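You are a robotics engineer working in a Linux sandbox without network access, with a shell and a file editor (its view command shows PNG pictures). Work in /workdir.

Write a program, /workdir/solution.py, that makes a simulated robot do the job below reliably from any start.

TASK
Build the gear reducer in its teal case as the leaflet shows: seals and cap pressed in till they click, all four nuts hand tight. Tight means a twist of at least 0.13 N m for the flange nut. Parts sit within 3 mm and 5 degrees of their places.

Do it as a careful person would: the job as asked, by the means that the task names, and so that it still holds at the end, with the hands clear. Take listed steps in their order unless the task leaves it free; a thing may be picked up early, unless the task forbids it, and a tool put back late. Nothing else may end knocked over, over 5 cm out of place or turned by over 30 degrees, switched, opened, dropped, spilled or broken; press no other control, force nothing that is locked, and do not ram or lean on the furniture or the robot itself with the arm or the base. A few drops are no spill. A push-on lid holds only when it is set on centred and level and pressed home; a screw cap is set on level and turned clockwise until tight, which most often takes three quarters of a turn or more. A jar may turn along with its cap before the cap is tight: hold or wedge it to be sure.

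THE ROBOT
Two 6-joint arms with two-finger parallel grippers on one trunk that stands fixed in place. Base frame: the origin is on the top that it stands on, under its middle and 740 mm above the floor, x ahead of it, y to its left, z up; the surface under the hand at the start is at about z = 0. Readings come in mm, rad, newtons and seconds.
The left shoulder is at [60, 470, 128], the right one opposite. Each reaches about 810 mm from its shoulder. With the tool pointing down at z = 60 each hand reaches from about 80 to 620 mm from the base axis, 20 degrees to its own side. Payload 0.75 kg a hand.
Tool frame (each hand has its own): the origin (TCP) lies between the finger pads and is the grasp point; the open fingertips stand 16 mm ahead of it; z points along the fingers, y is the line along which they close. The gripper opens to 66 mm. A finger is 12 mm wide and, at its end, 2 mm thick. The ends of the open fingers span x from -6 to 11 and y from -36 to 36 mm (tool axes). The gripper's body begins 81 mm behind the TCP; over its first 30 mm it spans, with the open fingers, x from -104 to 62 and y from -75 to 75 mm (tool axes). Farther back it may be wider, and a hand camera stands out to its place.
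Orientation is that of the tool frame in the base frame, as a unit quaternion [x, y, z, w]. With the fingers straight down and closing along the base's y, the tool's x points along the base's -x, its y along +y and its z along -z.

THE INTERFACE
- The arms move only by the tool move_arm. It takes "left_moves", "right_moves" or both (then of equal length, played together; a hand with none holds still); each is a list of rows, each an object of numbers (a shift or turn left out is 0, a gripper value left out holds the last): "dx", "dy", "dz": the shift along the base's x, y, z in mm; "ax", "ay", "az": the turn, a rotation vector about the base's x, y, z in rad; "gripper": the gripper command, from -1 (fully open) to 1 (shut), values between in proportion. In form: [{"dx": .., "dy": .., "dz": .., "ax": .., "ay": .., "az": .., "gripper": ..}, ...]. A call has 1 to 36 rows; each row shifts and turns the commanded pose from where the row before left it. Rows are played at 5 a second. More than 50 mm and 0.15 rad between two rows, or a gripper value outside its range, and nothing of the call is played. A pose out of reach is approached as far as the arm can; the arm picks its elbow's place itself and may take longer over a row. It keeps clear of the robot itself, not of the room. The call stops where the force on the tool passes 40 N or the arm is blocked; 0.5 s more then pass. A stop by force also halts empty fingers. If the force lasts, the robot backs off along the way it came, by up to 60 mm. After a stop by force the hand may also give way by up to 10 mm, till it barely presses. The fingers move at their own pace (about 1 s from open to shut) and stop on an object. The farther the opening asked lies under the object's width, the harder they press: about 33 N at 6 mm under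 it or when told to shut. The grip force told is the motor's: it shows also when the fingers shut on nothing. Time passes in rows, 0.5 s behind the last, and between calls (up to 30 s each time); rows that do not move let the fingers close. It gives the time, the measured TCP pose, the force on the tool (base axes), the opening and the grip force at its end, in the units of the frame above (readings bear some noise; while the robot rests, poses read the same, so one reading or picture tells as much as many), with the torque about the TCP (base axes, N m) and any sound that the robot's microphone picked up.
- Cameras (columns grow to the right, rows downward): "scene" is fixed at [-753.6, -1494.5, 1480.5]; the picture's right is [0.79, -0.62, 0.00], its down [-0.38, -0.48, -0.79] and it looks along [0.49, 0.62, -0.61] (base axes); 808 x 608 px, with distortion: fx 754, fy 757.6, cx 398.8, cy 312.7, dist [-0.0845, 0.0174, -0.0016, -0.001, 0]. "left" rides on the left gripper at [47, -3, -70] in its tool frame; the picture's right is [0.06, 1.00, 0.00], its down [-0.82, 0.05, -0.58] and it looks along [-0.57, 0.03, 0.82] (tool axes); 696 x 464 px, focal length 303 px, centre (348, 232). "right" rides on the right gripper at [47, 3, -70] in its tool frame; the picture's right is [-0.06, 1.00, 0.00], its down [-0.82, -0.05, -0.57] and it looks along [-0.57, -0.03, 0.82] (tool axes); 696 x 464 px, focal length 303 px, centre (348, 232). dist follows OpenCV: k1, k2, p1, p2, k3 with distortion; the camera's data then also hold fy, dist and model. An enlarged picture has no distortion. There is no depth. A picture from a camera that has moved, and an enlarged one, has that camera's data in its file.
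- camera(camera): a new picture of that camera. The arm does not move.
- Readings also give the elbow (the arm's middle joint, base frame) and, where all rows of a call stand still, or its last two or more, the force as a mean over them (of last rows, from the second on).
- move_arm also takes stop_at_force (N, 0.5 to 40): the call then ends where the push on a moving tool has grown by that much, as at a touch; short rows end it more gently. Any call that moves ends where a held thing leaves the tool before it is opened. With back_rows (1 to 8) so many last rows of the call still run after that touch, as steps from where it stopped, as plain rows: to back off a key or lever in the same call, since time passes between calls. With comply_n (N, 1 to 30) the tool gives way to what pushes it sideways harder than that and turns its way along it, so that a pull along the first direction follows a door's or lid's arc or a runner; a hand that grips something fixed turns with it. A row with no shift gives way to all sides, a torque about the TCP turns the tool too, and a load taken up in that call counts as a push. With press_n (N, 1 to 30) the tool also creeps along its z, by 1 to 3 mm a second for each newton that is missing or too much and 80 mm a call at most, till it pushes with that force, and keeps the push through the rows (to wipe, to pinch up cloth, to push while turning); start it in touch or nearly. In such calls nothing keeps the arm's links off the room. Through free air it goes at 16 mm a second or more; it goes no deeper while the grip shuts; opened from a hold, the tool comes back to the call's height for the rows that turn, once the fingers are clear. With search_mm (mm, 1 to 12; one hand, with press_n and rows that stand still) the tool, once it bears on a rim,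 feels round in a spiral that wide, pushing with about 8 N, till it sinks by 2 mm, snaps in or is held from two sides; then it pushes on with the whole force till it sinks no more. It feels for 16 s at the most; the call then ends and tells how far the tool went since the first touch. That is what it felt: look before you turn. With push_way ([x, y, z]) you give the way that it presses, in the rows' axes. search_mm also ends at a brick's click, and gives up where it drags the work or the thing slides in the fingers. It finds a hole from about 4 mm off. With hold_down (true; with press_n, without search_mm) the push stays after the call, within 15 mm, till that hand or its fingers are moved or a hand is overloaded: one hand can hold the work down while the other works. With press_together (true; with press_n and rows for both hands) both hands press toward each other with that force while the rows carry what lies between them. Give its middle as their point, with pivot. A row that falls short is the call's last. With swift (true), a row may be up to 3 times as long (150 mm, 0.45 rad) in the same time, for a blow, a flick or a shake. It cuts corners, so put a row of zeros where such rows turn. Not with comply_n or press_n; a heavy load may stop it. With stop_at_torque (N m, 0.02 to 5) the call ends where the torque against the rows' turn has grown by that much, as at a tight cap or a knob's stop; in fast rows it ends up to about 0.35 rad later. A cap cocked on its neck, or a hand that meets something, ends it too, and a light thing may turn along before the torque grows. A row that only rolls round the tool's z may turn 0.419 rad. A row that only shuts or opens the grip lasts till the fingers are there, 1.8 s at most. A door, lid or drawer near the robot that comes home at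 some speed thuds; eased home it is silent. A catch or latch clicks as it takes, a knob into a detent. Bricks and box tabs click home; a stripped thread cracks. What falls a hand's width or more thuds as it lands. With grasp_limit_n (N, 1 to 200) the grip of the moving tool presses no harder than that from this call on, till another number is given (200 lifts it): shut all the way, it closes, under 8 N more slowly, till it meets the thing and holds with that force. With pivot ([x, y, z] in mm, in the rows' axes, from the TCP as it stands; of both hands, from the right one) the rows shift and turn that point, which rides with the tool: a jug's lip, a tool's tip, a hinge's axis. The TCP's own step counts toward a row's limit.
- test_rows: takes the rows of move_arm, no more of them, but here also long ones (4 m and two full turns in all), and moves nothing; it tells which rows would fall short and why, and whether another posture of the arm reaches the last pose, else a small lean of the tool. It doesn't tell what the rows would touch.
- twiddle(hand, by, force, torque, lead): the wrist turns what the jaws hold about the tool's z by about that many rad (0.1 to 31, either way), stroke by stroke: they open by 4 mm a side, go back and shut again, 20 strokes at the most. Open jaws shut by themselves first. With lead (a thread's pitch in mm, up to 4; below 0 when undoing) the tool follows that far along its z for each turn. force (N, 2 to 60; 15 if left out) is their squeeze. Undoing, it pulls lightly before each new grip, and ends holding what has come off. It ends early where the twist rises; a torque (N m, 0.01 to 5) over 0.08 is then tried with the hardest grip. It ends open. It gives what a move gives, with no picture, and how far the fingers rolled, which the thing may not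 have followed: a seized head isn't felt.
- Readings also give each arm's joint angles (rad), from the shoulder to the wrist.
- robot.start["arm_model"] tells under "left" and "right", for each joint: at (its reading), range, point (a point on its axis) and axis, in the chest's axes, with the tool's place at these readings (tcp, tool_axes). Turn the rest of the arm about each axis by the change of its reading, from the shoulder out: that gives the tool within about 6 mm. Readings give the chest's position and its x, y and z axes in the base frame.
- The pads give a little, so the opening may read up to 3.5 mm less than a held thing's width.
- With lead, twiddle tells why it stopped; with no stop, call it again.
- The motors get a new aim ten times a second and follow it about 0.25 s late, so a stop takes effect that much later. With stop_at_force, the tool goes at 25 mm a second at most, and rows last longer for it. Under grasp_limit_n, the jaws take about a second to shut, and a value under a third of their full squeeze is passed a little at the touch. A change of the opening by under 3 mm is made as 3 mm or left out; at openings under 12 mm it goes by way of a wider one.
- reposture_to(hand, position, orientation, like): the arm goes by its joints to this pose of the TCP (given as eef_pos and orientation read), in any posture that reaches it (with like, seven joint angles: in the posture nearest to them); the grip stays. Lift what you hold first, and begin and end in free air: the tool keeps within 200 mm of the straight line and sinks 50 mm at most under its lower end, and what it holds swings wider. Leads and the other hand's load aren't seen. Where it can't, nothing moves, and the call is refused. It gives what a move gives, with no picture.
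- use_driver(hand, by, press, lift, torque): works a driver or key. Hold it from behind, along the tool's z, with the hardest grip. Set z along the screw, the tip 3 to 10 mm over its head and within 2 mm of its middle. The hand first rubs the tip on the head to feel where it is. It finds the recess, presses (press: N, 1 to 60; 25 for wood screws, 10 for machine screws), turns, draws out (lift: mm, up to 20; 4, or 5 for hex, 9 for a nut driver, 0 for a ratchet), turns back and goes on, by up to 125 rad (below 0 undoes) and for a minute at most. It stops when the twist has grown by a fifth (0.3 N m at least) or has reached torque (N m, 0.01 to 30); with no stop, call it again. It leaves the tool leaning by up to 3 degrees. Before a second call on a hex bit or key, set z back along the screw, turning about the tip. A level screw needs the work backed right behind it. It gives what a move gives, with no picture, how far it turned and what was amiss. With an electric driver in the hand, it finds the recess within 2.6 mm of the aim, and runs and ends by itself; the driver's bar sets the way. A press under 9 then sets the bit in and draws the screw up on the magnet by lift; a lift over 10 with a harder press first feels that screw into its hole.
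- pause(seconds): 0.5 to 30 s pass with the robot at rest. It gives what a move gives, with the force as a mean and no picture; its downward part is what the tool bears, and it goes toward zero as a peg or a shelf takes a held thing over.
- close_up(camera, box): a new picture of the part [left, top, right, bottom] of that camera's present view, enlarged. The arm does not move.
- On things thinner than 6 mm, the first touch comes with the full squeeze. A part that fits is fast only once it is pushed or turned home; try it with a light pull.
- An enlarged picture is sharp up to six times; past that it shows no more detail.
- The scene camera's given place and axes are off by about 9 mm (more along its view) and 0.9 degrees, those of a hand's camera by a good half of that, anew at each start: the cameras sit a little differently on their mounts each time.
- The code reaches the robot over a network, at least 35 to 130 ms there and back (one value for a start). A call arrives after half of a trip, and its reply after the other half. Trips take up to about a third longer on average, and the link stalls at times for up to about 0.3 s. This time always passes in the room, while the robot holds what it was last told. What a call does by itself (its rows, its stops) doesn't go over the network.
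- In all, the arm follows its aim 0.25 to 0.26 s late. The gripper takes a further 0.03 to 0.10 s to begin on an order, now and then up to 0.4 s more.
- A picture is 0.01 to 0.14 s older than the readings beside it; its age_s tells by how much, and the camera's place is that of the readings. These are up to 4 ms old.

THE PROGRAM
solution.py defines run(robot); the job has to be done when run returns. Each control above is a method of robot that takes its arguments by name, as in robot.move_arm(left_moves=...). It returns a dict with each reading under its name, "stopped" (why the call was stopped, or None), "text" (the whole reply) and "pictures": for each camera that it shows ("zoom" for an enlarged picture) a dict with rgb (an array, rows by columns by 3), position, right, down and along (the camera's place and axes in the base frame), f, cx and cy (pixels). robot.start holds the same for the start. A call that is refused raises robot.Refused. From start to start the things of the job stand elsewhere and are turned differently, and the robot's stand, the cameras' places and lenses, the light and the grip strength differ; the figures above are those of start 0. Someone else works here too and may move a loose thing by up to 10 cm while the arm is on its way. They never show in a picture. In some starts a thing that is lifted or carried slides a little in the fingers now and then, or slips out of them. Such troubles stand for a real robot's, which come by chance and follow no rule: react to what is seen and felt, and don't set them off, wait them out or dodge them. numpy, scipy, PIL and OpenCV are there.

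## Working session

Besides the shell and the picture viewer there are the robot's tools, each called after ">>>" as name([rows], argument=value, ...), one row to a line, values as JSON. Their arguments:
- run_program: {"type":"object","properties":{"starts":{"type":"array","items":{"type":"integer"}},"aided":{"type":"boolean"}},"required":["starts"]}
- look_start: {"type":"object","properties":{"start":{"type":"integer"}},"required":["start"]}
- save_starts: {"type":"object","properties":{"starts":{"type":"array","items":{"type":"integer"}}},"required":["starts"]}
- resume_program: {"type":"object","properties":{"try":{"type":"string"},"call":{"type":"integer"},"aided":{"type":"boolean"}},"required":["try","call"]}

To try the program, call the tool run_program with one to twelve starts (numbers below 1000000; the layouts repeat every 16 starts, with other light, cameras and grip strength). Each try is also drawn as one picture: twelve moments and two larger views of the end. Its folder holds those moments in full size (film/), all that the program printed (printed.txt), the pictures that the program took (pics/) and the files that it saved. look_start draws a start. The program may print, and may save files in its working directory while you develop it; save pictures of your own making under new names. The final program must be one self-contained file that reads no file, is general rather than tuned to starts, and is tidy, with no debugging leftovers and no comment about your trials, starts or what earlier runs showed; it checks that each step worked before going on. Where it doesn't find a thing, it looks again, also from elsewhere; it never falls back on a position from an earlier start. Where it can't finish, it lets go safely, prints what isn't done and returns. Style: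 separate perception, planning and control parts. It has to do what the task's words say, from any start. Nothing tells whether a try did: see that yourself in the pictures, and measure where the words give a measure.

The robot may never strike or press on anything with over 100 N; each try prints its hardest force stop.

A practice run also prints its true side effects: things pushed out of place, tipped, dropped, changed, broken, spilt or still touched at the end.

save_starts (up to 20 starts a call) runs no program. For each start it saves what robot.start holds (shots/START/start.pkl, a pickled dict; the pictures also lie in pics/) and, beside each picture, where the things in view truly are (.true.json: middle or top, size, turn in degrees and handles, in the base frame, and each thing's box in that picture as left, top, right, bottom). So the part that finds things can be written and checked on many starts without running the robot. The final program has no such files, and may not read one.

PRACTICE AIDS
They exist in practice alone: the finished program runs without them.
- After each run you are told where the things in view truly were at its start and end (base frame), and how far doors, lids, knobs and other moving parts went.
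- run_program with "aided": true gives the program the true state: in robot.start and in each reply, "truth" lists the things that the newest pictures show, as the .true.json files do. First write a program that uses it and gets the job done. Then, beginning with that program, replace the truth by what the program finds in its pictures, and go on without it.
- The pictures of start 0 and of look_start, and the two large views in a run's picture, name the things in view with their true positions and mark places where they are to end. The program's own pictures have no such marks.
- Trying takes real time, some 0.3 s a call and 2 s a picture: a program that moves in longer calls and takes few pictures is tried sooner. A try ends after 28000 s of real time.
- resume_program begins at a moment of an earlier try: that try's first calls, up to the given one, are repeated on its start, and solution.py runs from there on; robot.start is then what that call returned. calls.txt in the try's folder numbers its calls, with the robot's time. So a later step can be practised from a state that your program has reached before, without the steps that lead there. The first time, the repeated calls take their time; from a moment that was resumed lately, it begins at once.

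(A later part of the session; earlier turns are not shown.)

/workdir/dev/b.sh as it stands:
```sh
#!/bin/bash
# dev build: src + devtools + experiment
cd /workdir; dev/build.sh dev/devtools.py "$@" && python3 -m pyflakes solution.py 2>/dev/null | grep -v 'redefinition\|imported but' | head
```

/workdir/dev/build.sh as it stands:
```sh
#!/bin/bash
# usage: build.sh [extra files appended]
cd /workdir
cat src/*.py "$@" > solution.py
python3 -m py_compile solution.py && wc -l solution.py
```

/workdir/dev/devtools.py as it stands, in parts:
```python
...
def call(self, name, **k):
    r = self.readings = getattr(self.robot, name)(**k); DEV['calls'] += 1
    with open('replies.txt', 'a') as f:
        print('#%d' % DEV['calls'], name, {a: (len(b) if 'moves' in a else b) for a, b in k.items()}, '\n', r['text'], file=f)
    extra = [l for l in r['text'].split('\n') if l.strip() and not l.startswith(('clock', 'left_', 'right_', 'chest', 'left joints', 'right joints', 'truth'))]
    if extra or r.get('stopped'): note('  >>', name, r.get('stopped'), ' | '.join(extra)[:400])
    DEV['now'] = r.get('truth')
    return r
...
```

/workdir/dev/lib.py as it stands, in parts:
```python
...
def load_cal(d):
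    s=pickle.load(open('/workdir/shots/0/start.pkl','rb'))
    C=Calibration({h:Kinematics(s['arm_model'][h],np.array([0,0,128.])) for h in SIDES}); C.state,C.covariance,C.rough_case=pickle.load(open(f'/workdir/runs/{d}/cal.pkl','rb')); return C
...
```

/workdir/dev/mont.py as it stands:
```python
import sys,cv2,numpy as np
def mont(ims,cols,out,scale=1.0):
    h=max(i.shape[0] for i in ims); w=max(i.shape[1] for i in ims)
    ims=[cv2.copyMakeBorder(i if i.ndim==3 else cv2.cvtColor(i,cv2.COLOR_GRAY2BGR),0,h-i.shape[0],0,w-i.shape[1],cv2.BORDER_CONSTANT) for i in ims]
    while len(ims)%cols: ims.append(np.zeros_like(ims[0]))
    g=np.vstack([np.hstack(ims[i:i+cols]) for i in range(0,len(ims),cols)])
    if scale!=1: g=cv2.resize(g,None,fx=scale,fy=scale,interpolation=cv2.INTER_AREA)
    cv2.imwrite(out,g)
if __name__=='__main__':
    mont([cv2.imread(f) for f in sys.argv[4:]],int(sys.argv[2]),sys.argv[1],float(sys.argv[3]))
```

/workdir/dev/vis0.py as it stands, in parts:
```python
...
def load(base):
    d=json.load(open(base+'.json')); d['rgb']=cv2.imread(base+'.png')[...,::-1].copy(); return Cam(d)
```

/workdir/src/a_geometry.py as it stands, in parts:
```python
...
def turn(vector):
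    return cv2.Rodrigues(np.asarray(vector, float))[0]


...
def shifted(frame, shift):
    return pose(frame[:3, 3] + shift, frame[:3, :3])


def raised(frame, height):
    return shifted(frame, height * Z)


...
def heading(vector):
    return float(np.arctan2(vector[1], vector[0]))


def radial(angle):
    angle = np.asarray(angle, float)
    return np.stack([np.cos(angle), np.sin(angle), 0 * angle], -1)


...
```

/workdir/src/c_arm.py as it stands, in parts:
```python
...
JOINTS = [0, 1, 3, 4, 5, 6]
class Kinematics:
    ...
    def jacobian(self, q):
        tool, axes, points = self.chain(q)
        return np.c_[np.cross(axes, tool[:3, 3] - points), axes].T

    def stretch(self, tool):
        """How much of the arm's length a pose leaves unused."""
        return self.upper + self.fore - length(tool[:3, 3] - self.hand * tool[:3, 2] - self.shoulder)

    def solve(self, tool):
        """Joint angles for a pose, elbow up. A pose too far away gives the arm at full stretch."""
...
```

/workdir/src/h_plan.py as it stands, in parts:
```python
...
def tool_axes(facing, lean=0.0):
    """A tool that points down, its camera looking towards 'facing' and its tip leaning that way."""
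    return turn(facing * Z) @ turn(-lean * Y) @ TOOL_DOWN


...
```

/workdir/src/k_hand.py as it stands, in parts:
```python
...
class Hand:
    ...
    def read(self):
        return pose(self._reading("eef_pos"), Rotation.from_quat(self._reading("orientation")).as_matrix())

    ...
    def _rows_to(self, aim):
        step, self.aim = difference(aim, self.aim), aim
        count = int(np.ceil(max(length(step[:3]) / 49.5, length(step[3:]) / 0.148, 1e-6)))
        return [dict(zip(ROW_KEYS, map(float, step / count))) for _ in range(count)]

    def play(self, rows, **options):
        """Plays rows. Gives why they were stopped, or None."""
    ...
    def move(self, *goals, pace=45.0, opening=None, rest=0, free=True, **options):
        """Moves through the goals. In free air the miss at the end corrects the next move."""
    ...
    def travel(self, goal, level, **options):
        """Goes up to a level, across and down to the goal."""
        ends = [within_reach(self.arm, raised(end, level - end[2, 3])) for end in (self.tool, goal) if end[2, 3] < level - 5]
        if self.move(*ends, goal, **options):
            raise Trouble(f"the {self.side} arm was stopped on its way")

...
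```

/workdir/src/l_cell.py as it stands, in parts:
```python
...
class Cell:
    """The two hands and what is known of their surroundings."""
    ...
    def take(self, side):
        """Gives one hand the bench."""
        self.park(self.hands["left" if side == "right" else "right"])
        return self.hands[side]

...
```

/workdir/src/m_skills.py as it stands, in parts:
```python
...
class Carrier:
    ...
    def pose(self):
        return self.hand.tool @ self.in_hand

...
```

View /workdir/pics/a.png

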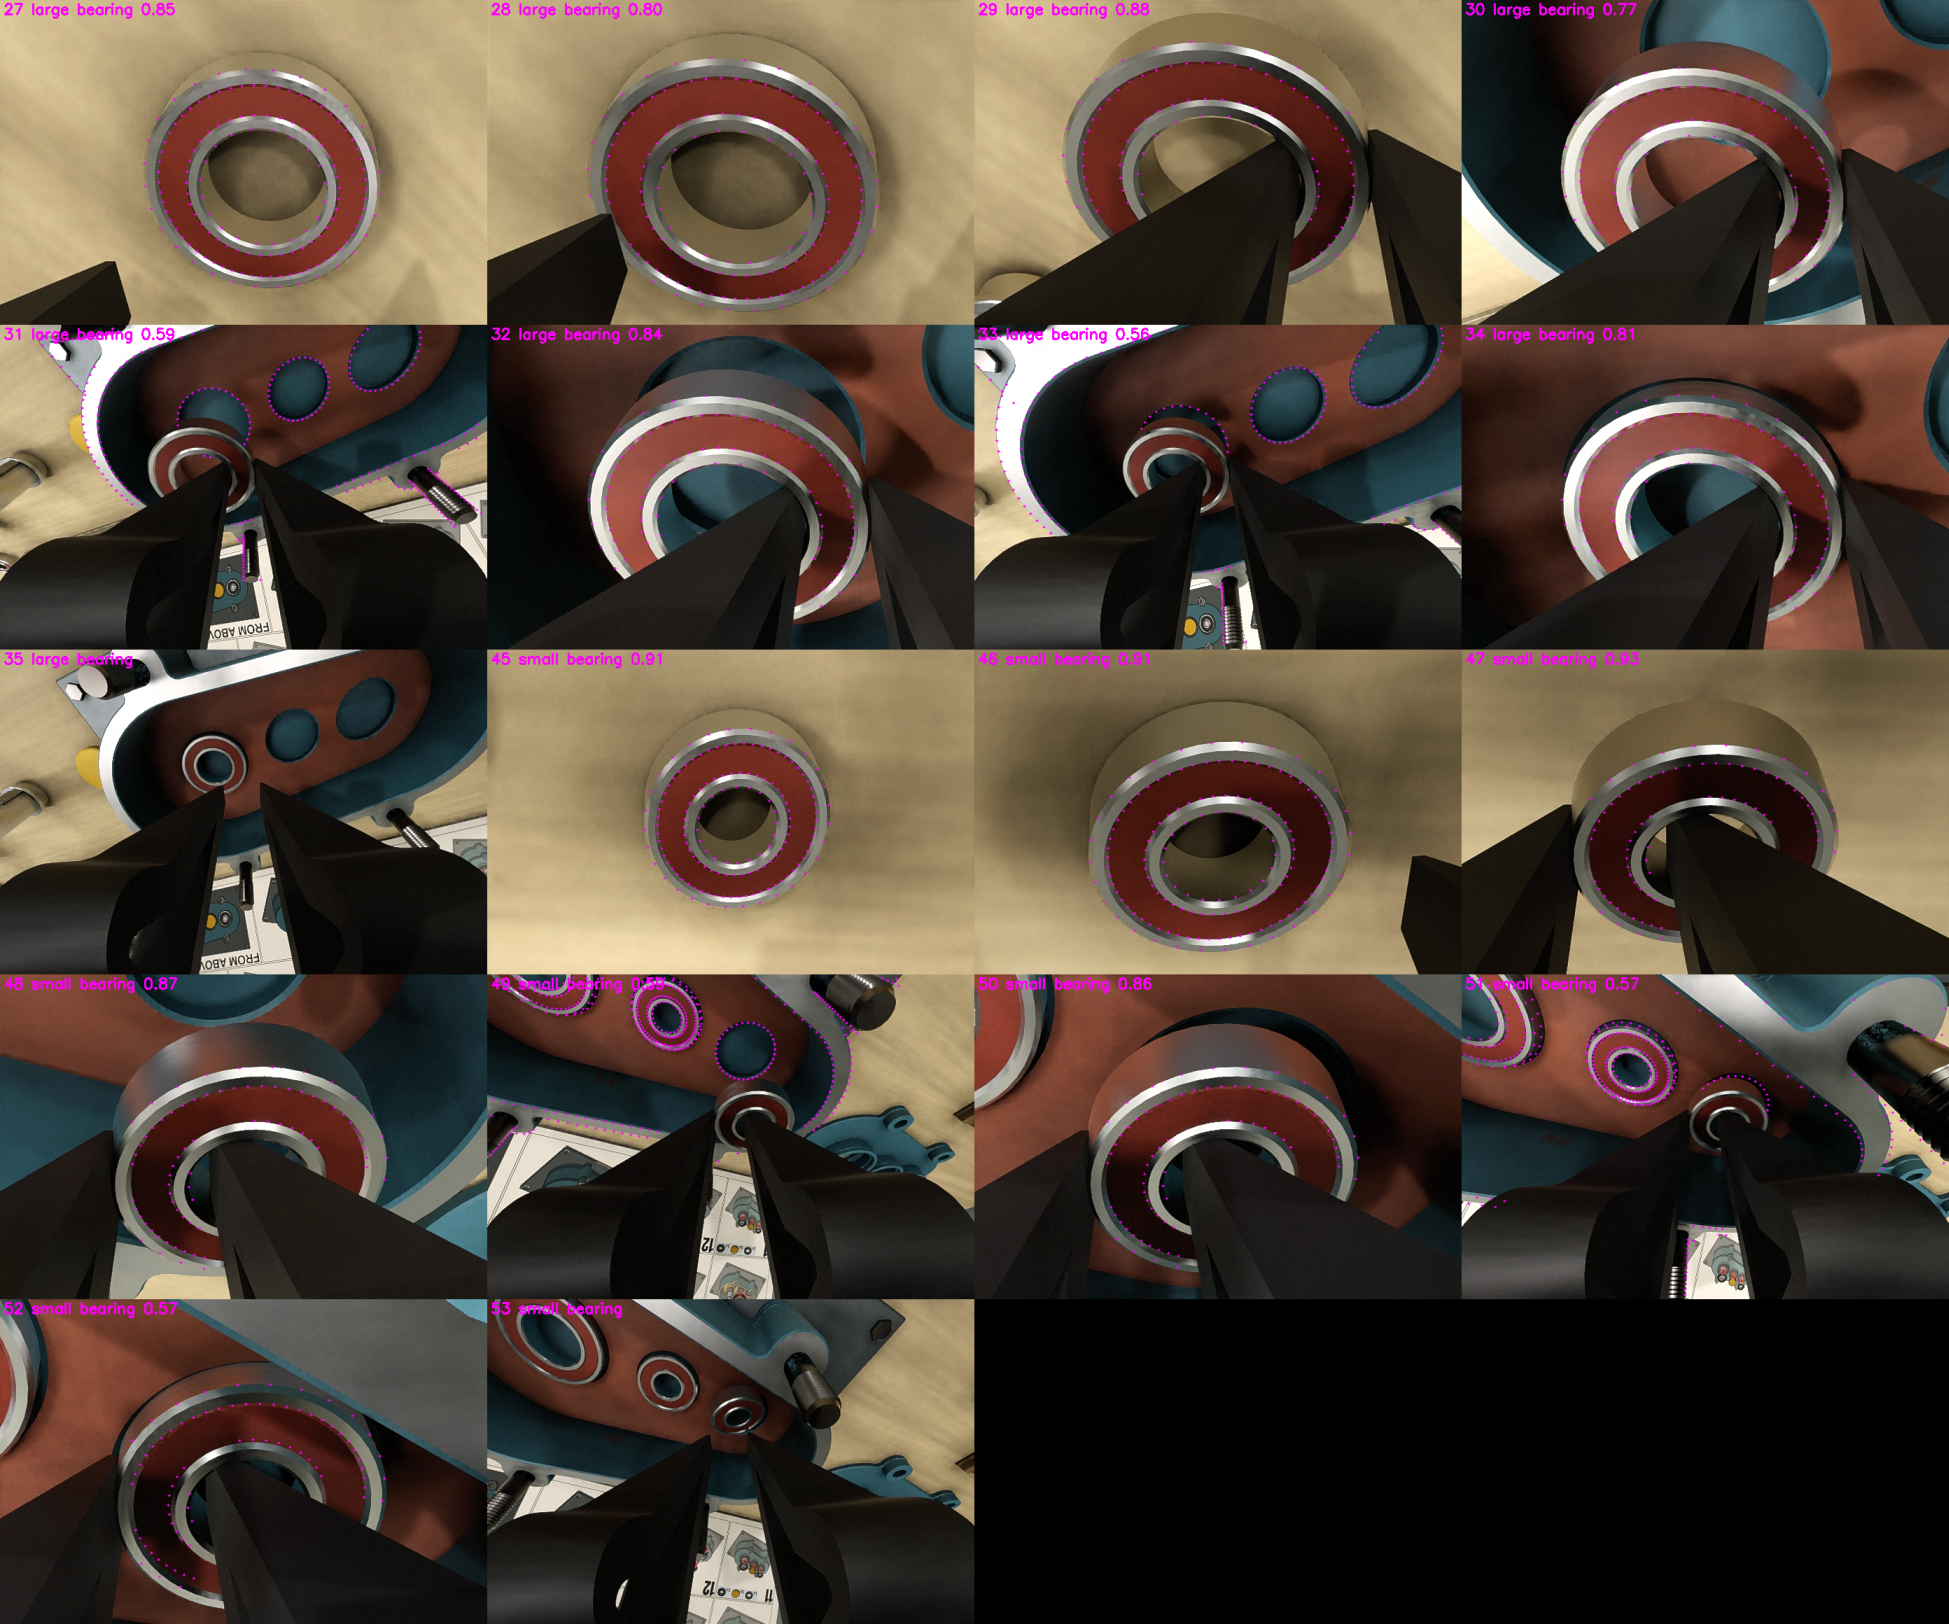

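```bash
cd /workdir; cat dev/exp_play.py dev/an_play.py dev/an_play2.py; python3 dev/an_play.py 2>&1 | head -70
```

```text
import pickle
def run(robot):
    r=robot.start; log=[]
    rng=np.random.default_rng(0)
    K={h:Kinematics(r['arm_model'][h],np.array(r['chest position'])) for h in('left','right')}
    rd=lambda h:pose(r[h+'_eef_pos'],Rotation.from_quat(r[h+'_orientation']).as_matrix())
    cmd={h:rd(h) for h in K}
    def go(goals,hold=0,n=None,tag=''):
        nonlocal r
        ds={h:difference(g,cmd[h]) for h,g in goals.items()}
        n=n or int(max(max(np.ceil(length(d[:3])/48),np.ceil(length(d[3:])/.14),1) for d in ds.values()))
        r=robot.move_arm(**{h+'_moves':[dict(zip(('dx','dy','dz','ax','ay','az'),map(float,d/n)))]*n+[{'dz':0}]*hold for h,d in ds.items()})
        cmd.update(goals)
        if r['stopped']: print(r['stopped'])
        log.append(dict(tag=tag,cmd=dict(cmd),r={k:v for k,v in r.items() if k!='pictures'}))
    for P in ({'right':[400,-150,200],'left':[330,150,200]},{'right':[500,-150,170],'left':[480,150,170]},{'right':[250,-300,170],'left':[250,200,170]}):
        G={h:pose(P[h],turn(Z*(.7 if h=='right' else -.7))@TOOL_DOWN) for h in K}
        go(G,tag='far'); go(G,tag='wait'); go(G,hold=10,tag='wait')
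        q={h:K[h].solve(G[h]) for h in K}
        for s in [-.02,0,.02,.016,.012,.008,.004,0,-.004,-.008,-.012,-.016,-.02,-.016,-.012,-.008,-.004,0,.004,.008,.012]:
            go({h:K[h].tool(q[h]+s*np.array([1,1,-1.5,2,2,2])) for h in K},tag='ramp')
        for k in range(8):
            go({h:K[h].tool(q[h]+rng.normal(size=6)*.02) for h in K},tag='rand')
    pickle.dump(dict(log=log,model=robot.start['arm_model'],chest=robot.start['chest position']),open('log.pkl','wb'))
exec(open('/workdir/solution.py').read())
np.set_printoptions(precision=1,suppress=True,linewidth=200)
import sys
try:
    import matplotlib; matplotlib.use('Agg'); import matplotlib.pyplot as plt
except Exception as e: print(e); plt=None
for st in(1,3):
  D=pickle.load(open(f'/workdir/runs/008_start{st}/log.pkl','rb'))
  for h in('right',):
    k=Kinematics(D['model'][h],np.array(D['chest']))
    for e in D['log'][:(64 if st==1 else 24)]:
        r=e['r'];T=pose(r[h+'_eef_pos'],Rotation.from_quat(r[h+'_orientation']).as_matrix())
        qc=k.solve(e['cmd'][h]); q=k.solve(T)
        if e['tag']=='far': q0=qc
        print(e['tag'],r['clock'],(qc-q0)*1000,(qc-q)*1000,(T-e['cmd'][h])[:3,3],r[h+'_wrist_force'])
exec(open('/workdir/dev/lib.py').read())
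np.set_printoptions(precision=1,suppress=True,linewidth=250)
for d in sys.argv[1:]:
    D=pickle.load(open(d+'/log.pkl','rb')); k=Kinematics(D['model']['right'],np.array([0,0,128.]))
    L=D['log']; q=np.array([k.solve(e['read']) for e in L]); qa=np.array([k.solve(e['aim']) for e in L]); E=(qa-q)[1:]*1000; dq=np.diff(q,axis=0)*1000
    S=np.array([np.sign(e['slack']) for e in L])[1:]; rho=np.array([length(e['read'][:2,3]-k.shoulder[:2]) for e in L])[1:]; q=q[1:]
    tags=np.array([e['tag'] for e in L])[1:]
    for name,sel in (('small',(tags=='settle')|(tags=='ins')),('long',(tags=='down')|(tags=='far'))):
      for j in range(6):
        ok=sel&(abs(dq[:,j])>2)
        A=np.c_[np.ones(len(E)),(rho-450)/100,np.sign(dq[:,j]),np.sign(dq[:,j])*(rho-450)/100][ok]
        x=np.linalg.lstsq(A,E[ok,j],rcond=None)[0]; print(name,j,ok.sum(),x,round(np.std(E[ok,j]-A@x),1))
No module named 'matplotlib'
far 2.2 [0. 0. 0. 0. 0. 0.] [ -0.2   2.1 -11.9   1.    7.2  -6.1] [-0.6 -0.7 -2.6] [-2.7, -3.3, -2.0]
wait 3.0 [0. 0. 0. 0. 0. 0.] [ 0.  -1.5 -7.  -0.8  6.7 -4. ] [ 0.   0.2 -2.8] [-3.2, -3.4, -2.3]
wait 5.7 [0. 0. 0. 0. 0. 0.] [-0.3 -3.3 -2.9 -0.8  4.4 -4.3] [ 0.2  0.6 -2.4] [-2.8, -3.3, -1.1]
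ramp 6.5 [-20. -20.  30. -40. -40. -40.] [ -4.2 -22.2  -5.8  -3.2   9.1  -4.5] [ -0.1   3.4 -12.1] [2.7, 2.4, 1.0]
ramp 7.5 [ 0.  0.  0. -0.  0.  0.] [-0.2 -3.1 -7.9  3.9  4.9  0.5] [ 0.3 -0.7 -3.8] [-3.4, -2.1, -1.4]
ramp 8.2 [ 20.  20. -30.  40.  40.  40.] [  3.1   7.6 -19.6   4.1  12.3   0.4] [ 0.4 -2.8 -2.4] [-3.6, -3.5, -2.3]
ramp 9.1 [ 16.  16. -24.  32.  32.  32.] [ -1.1   2.1 -10.3  -3.9   6.8   0.4] [-1.4  0.4 -2.1] [0.6, 0.4, 0.7]
ramp 9.8 [ 12.  12. -18.  24.  24.  24.] [-2.9 -4.2 -3.1 -2.1  1.9 -4.8] [-1.2  1.3 -2.9] [1.2, 1.8, 1.3]
ramp 10.6 [  8.   8. -12.  16.  16.  16.] [-1.4 -7.7 -0.5 -8.2  0.2  3.1] [-1.2  2.  -3.7] [2.3, 2.6, 1.5]
ramp 11.4 [ 4.  4. -6.  8.  8.  8.] [ -1.  -11.2   0.6  -4.5  -2.    0.2] [-0.6  1.3 -5. ] [1.2, 1.6, 1.4]
ramp 12.1 [ 0.  0.  0. -0.  0.  0.] [ -2.4 -16.9  -0.9  -2.7   1.6  -2.1] [-0.2  2.1 -8.2] [3.5, 2.8, 1.8]
ramp 12.9 [-4. -4.  6. -8. -8. -8.] [ -0.6 -19.5  -4.2  -6.1   1.7  -4.1] [ -0.4   1.7 -10.4] [4.0, 2.7, 1.6]
ramp 13.8 [ -8.  -8.  12. -16. -16. -16.] [ -1.1 -22.7  -6.2  -4.3   3.3   1.7] [ -0.2   1.7 -12.5] [3.9, 3.0, 1.4]
ramp 14.6 [-12. -12.  18. -24. -24. -24.] [ -0.8 -28.    0.8  -7.7  -4.    0.7] [ -0.4   2.2 -12.9] [2.2, 2.4, 0.9]
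ramp 15.3 [-16. -16.  24. -32. -32. -32.] [ -3.  -29.8  -0.1  -1.9   0.2  -5.4] [  0.2   2.7 -14. ] [4.5, 4.2, 1.1]
ramp 16.1 [-20. -20.  30. -40. -40. -40.] [  0.6 -26.2  -4.   -8.8   3.    4.8] [  0.2   2.1 -13.5] [4.3, 3.7, 1.4]
ramp 16.9 [-16. -16.  24. -32. -32. -32.] [  4.4 -21.9 -10.8  -3.    5.8   1.8] [  1.3  -0.7 -13.5] [-1.2, -0.3, -1.1]
ramp 17.6 [-12. -12.  18. -24. -24. -24.] [  4.2 -16.9 -16.6   2.4  11.4   5.7] [  1.8  -1.7 -12.9] [0.4, 0.1, -0.9]
ramp 18.5 [ -8.  -8.  12. -16. -16. -16.] [  3.4 -13.3 -21.5  -1.2  16.7   0.5] [  1.   -0.9 -12.7] [0.6, 0.5, -1.4]
ramp 19.3 [-4. -4.  6. -8. -8. -8.] [  3.   -6.9 -25.   -0.8  12.    4.1] [ -0.5  -2.2 -10.7] [-0.9, -1.8, -2.0]
ramp 20.0 [ 0.  0.  0. -0.  0.  0.] [  0.9  -3.9 -25.3   4.5  14.3   5.3] [-0.3 -2.1 -9.4] [-2.4, -2.3, -1.6]
ramp 20.8 [ 4.  4. -6.  8.  8.  8.] [  2.1  -0.  -23.5   5.3  13.2   0.1] [ 0.1 -2.7 -7. ] [-3.0, -2.6, -2.8]
ramp 21.6 [  8.   8. -12.  16.  16.  16.] [  2.4   3.3 -17.1  -0.4  13.4   3.7] [ 0.2 -1.2 -3.6] [-2.7, -2.5, -1.6]
ramp 22.4 [ 12.  12. -18.  24.  24.  24.] [  2.7   5.3 -15.9  -0.2   8.7   4.9] [-0.3 -2.  -2.3] [-3.9, -3.1, -2.1]
rand 23.2 [ 26.1  18.9 -14.1 -25.3 -12.5   0.8] [  0.4   7.  -14.5  -5.    6.2  -2.8] [-2.  -0.8 -1.1] [-2.8, -1.9, -0.6]
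rand 23.9 [  8.2  20.9  -2.6  27.3 -13.3   7. ] [-4.5  6.1 -1.8  1.1  5.6  2. ] [-1.1  1.6  2.3] [1.4, 0.9, 1.5]
rand 24.7 [-20.2  -4.2  -3.2  10.8   4.3   7.1] [ -8.4 -20.9  -2.8  -0.2  10.1  -2.7] [ -0.5   4.9 -10.6] [0.1, 0.3, -0.2]
rand 25.5 [26.9 15.6  5.3 -6.3 29.2 39.2] [  2.4   2.7 -12.4  -6.1  22.1   2.4] [ 1.2  1.4 -2.5] [1.3, 0.9, 0.9]
rand 26.2 [-25.8   7.9   8.6  13.9 -23.7 -13.2] [-3.3 -8.6 -5.7 -1.   2.4 -3.3] [-1.2  1.2 -5.7] [0.1, 0.1, 0.3]
rand 27.0 [ 31.7  26.4  12.7 -44.1   1.   13.7] [ 4.7  4.  -4.1 -5.2  9.5  5.4] [ 1.4 -0.2  0.6] [-1.6, -2.1, -0.9]
rand 27.8 [  1.   40.    3.8 -12.7  -7.6 -21.8] [ -3.2   9.6 -14.1  -0.7   7.5  -6.3] [-2.4 -0.   0.3] [-0.9, 0.2, 0.3]
rand 28.5 [ -5.7  31.5  -8.7 -14.7   5.   20.6] [ -3.2  -2.6 -20.4  -2.8  12.9   6.8] [-2.3  0.7 -7.3] [-3.0, -2.0, -1.6]
far 29.9 [0. 0. 0. 0. 0. 0.] [ -5.4  23.7 -50.6  -0.6  25.   -7.7] [-4.1  0.8 -2. ] [-5.1, -4.0, -2.5]
wait 30.6 [0. 0. 0. 0. 0. 0.] [ -4.5  18.1 -41.4  -2.5  22.   -7.1] [-3.3  1.2 -2.3] [-6.4, -3.8, -2.7]
wait 33.4 [0. 0. 0. 0. 0. 0.] [ -3.9  15.7 -36.3  -2.5  19.2  -6.5] [-2.9  1.1 -2.1] [-5.1, -4.1, -1.5]
ramp 34.3 [-20. -20.  30. -40. -40. -40.] [ -4.3  -0.9 -24.9 -10.2  13.   -7.7] [-3.1  3.1 -7.9] [1.8, 1.5, 1.4]
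ramp 35.0 [ 0.  0.  0. -0.  0. -0.] [  1.4  14.2 -40.4  -3.1  22.8   3.1] [-1.1 -1.  -4.1] [-5.1, -2.8, -1.9]
ramp 35.9 [ 20.  20. -30.  40.  40.  40.] [ -1.9  15.9 -40.   -0.6  22.7  -3.4] [-1.8  0.1 -3. ] [-5.7, -4.0, -2.0]
ramp 36.9 [ 16.  16. -24.  32.  32.  32.] [ -5.3  10.5 -31.1  -2.1  19.5  -9.2] [-2.5  2.2 -3.3] [-3.0, -0.9, -0.9]
ramp 37.6 [ 12.  12. -18.  24.  24.  24.] [ -4.9   4.8 -22.2  -9.3  12.   -2.5] [-3.3  3.1 -3.8] [1.9, 1.2, 2.0]
ramp 38.4 [  8.   8. -12.  16.  16.  16.] [ -4.4   5.2 -32.4  -9.4  19.5  -3.9] [-3.   3.  -6.6] [3.3, 2.7, 1.6]
ramp 39.1 [ 4.  4. -6.  8.  8.  8.] [ -2.6  -2.2 -23.1  -9.4   9.2  -1.8] [-2.9  1.9 -7.9] [3.0, 2.0, 0.9]
ramp 39.9 [ 0.  0.  0. -0.  0. -0.] [ -2.8  -8.6 -17.8  -7.6   7.8  -2. ] [-2.2  2.1 -9.9] [2.8, 2.2, 0.7]
ramp 40.7 [-4. -4.  6. -8. -8. -8.] [ -3.6 -12.  -12.6  -8.5   2.1  -5.4] [ -2.8   2.5 -10.2] [-0.7, -0.4, -0.4]
ramp 41.4 [ -8.  -8.  12. -16. -16. -16.] [ -4.3 -11.7 -29.8  -8.9  17.2  -8.6] [ -2.6   3.1 -15.2] [6.7, 4.0, 1.9]
ramp 42.2 [-12. -12.  18. -24. -24. -24.] [ -3.4 -16.  -29.8  -8.5  15.4  -5.8] [ -2.5   2.5 -17.5] [4.4, 2.1, 1.2]
ramp 43.0 [-16. -16.  24. -32. -32. -32.] [ -2.4 -19.  -31.6  -9.5  16.5  -5.8] [ -2.2   2.3 -19.7] [3.2, 3.2, 1.0]
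ramp 43.7 [-20. -20.  30. -40. -40. -40.] [ -1.4 -23.9 -25.9 -10.   14.2  -7.6] [ -1.5   2.2 -20.8] [7.8, 4.6, 1.0]
ramp 44.5 [-16. -16.  24. -32. -32. -32.] [  1.8 -17.5 -36.8   1.4  21.8  -1.7] [  0.5  -1.2 -20.4] [0.7, 0.1, -1.3]
ramp 45.2 [-12. -12.  18. -24. -24. -24.] [  2.8 -13.8 -39.1   1.9  21.9   0.2] [  0.5  -2.  -19. ] [-0.5, -1.6, -2.0]
ramp 46.0 [ -8.  -8.  12. -16. -16. -16.] [  4.  -11.8 -33.9   1.5  20.7   4.2] [  1.3  -2.2 -16.4] [-2.3, -1.8, -2.6]
ramp 46.8 [-4. -4.  6. -8. -8. -8.] [  3.6  -5.  -43.2  -2.   26.1   5.6] [  0.4  -1.6 -15.4] [-1.6, -1.7, -1.6]
ramp 47.5 [ 0.  0.  0. -0.  0. -0.] [  2.5  -0.8 -49.4  -2.5  34.2  -2. ] [  0.5  -0.7 -14.9] [0.9, 0.9, 0.0]
ramp 48.3 [ 4.  4. -6.  8.  8.  8.] [  3.3   3.8 -54.8  -1.4  32.6  -0.4] [ -0.1  -1.9 -14. ] [-3.9, -3.1, -2.2]
ramp 49.3 [  8.   8. -12.  16.  16.  16.] [  3.9   5.4 -33.   -1.4  17.5   2.3] [ 0.2 -2.1 -6.7] [-5.7, -3.1, -2.1]
ramp 50.0 [ 12.  12. -18.  24.  24.  24.] [  4.5   5.7 -20.6  -0.1  10.7   3.2] [ 0.8 -2.4 -2.9] [-6.5, -4.9, -2.3]
rand 50.9 [ -3.3 -21.5  17.5 -25.6 -14.3  12.4] [ -3.7 -31.6  12.1  -5.2  -8.9  -2.8] [ -0.8   3.2 -13.6] [2.7, 2.8, 1.3]
rand 51.6 [ 13.9 -15.2  28.4  14.5  16.9  23.3] [  3.1 -19.3 -10.5   3.5  10.9  -0.1] [  2.5  -1.  -13.4] [1.2, 1.8, 0.0]
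rand 52.4 [-28.5   5.2 -11.4 -20.6 -20.9   5.4] [ -2.2  -4.  -23.1  -7.7   0.7  -1.3] [-3.8  0.7 -9. ] [-4.4, -3.3, -1.5]
rand 53.4 [-47.3  24.6   6.8   8.5   7.4   7.7] [ -3.   11.5 -15.5  -0.3  18.2   1.9] [-0.   2.   1.7] [1.0, 1.1, 1.1]
rand 54.2 [ -5.8   1.7 -17.  -10.2  -0.2 -29.7] [  4.8 -11.6 -23.3  -6.4  10.1  -0.7] [  0.3  -1.5 -13.2] [-3.8, -2.9, -1.9]
rand 55.0 [-10.6  -4.7  36.3  -1.    1.7 -29.7] [ -0.5 -13.3 -31.6  -3.3  23.   -0.7] [ -0.3   0.9 -16.4] [5.6, 3.6, 1.5]
rand 55.7 [ 12.3  -3.  -29.5  20.6 -38.7  -4.8] [  8.2 -14.2 -41.6  -3.8  10.    5.8] [  0.   -4.7 -20.3] [-2.5, -1.6, -1.6]
rand 56.5 [ -9.5  27.8   7.   -9.5 -38.9 -26.2] [ 2.4  7.7 -8.1 -8.7 14.8 -1. ] [1.1 1.2 1.9] [0.3, 0.9, 1.4]
far 2.0 [0. 0. 0. 0. 0. 0.] [  3.9  16.7 -27.2  -2.6   9.5  -2.8] [-2.3 -3.9 -0.4] [-3.6, -2.9, -1.0]
wait 2.8 [0. 0. 0. 0. 0. 0.] [  1.8   9.8 -17.9  -2.6   7.1  -4.2] [-1.7 -2.  -0.8] [-3.6, -2.5, -1.7]
wait 5.6 [0. 0. 0. 0. 0. 0.] [  0.8   9.6 -16.5  -1.8   7.8  -5.2] [-1.6 -1.5 -0.5] [-3.5, -2.1, -0.6]
ramp 6.4 [-20. -20.  30. -40. -40. -40.] [ -6.6 -11.1  -9.4  -5.4   6.8  -4.1] [-2.5  3.3 -8.1] [2.9, 3.0, 1.4]
ramp 7.2 [ 0.  0. -0. -0.  0.  0.] [ -0.1   9.3 -25.2   5.5  13.5   5. ] [-1.2 -2.6 -3.2] [-2.9, -3.6, -1.7]
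```

```bash
cd /workdir; cat > dev/exp_step.py <<'E'

def run(robot):
    cell=Cell(robot); h=cell.take('right'); log=[]
    def rec(tag): 
        r=cell.link.readings; log.append(dict(tag=tag,aim=h.aim,read=h.read,q=np.array(r['right_joint angles'])[JOINTS],F=r['right_wrist_force'],M=r['right_torque'],t=r['clock']))
    for rho,z in ((545,135),(450,100)):
        az=0.3 if z<130 else 0.6; out=radial(az); P=h.arm.shoulder*(1,1,0)+rho*out+z*Z
        if z<130: h.move(raised(h.tool,80)); az=-0.15; out=radial(az); P=h.arm.shoulder*(1,1,0)+(rho-150)*out+160*Z
        G=pose(P,tool_axes(az,0.05)); h.travel(G,170); rec('far %.0f'%h.arm.stretch(G))
        for k in range(3): cell.link.call('pause',seconds=1); rec('wait')
        for name,d in (('down',-4*Z),('up',4*Z),('down',-4*Z),('in',-2*out),('out',2*out),('left',1.5*np.cross(Z,out)),('right',-1.5*np.cross(Z,out))):
            for k in range(7 if name in('up','down') else 6):
                h.play(h._rows_to(shifted(h.aim,d))); rec(name)
                if k in(3,5): cell.link.call('pause',seconds=1); rec('wait')
    pickle.dump(log,open('log.pkl','wb'))
E
dev/b.sh dev/exp_step.py; cat > dev/an_step.py <<'E'
exec(open('/workdir/dev/lib.py').read())
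np.set_printoptions(precision=1,suppress=True,linewidth=250,formatter={'float':lambda x:'%5.1f'%x})
k=load_cal('010_start0').arms['right']; L=pickle.load(open(f'/workdir/runs/{sys.argv[1]}/log.pkl','rb'))
for e in L:
    if e['tag'].startswith('far'): p0=e['aim'][:3,3]; R=turn(Z*heading(p0-k.shoulder)); off=e['q']-k.solve(e['read']); pp=e
    J=k.jacobian(k.solve(e['read'])); J[:3]/=1000
    print('%-7s'%e['tag'],(e['read']-pp['read'])[:3,3]@R,(e['read']-e['aim'])[:3,3]@R,((k.solve(e['aim'])-e['q']+off*0)*1000).round().astype(int),((e['q']-pp['q'])*1000).round().astype(int),np.array(e['F'])@R); pp=e
E
```

```text
1605 solution.py
```

>>> run_program(starts=[1], aided=true)

```text
start 1: the program ran to its end; ended at 129 s after 128 calls; force stops 0; side effects: none; picture: runs/013_start1/film.png
truly, at the start (base frame, mm): small ball bearing middle [218.0, -321.0, 6.0], turned -48.0 degrees; small ball bearing middle [91.0, -186.0, 6.0], turned 10.0 degrees; large ball bearing middle [189.0, -414.0, 6.0], turned -106.0 degrees; small ball bearing middle [231.0, 17.0, 6.0], turned -39.0 degrees; small ball bearing middle [77.0, -124.0, 6.0], turned -49.0 degrees; large ball bearing middle [297.0, -187.0, 6.0], turned 86.0 degrees; input pinion shaft middle [577.0, -307.0, 52.0], turned 108.0 degrees; layshaft gear middle [415.0, -478.0, 34.0], turned 163.0 degrees; bronze output wheel middle [181.0, 151.0, 13.0], turned -154.0 degrees; spacer sleeve middle [231.0, -53.0, 8.0], turned -171.0 degrees; green gasket middle [305.0, 344.0, 11.0], turned -90.0 degrees; gear case cover middle [475.0, 251.0, 12.0], turned -90.0 degrees; small oil seal middle [299.0, -252.0, 4.0], turned -109.0 degrees; blind cap middle [393.0, -191.0, 4.0], turned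 27.0 degrees; large oil seal middle [417.0, -311.0, 4.0], turned 18.0 degrees; flange nut middle [107.0, 3.0, 6.0], turned 139.0 degrees
truly, at the end (base frame, mm): small ball bearing middle [218.0, -321.0, 6.0], turned -48.0 degrees; small ball bearing middle [91.0, -186.0, 6.0], turned 10.0 degrees; small ball bearing middle [231.0, 17.0, 6.0], turned -39.0 degrees; small ball bearing middle [77.0, -124.0, 6.0], turned -49.0 degrees; large ball bearing middle [297.0, -187.0, 6.0], turned 86.0 degrees; input pinion shaft middle [577.0, -307.0, 52.0], turned 108.0 degrees; layshaft gear middle [415.0, -478.0, 34.0], turned 163.0 degrees; bronze output wheel middle [181.0, 151.0, 13.0], turned -154.0 degrees; spacer sleeve middle [231.0, -53.0, 8.0], turned -171.0 degrees; green gasket middle [305.0, 344.0, 11.0], turned -90.0 degrees; gear case cover middle [475.0, 251.0, 12.0], turned -90.0 degrees; small oil seal middle [299.0, -252.0, 4.0], turned -109.0 degrees; blind cap middle [393.0, -191.0, 4.0], turned 27.0 degrees; large oil seal middle [417.0, -311.0, 4.0], turned 18.0 degrees; flange nut middle [107.0, 3.0, 6.0], turned 139.0 degrees; flange nut middle [372.0, 160.0, 6.0], turned 93.0 degrees
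```

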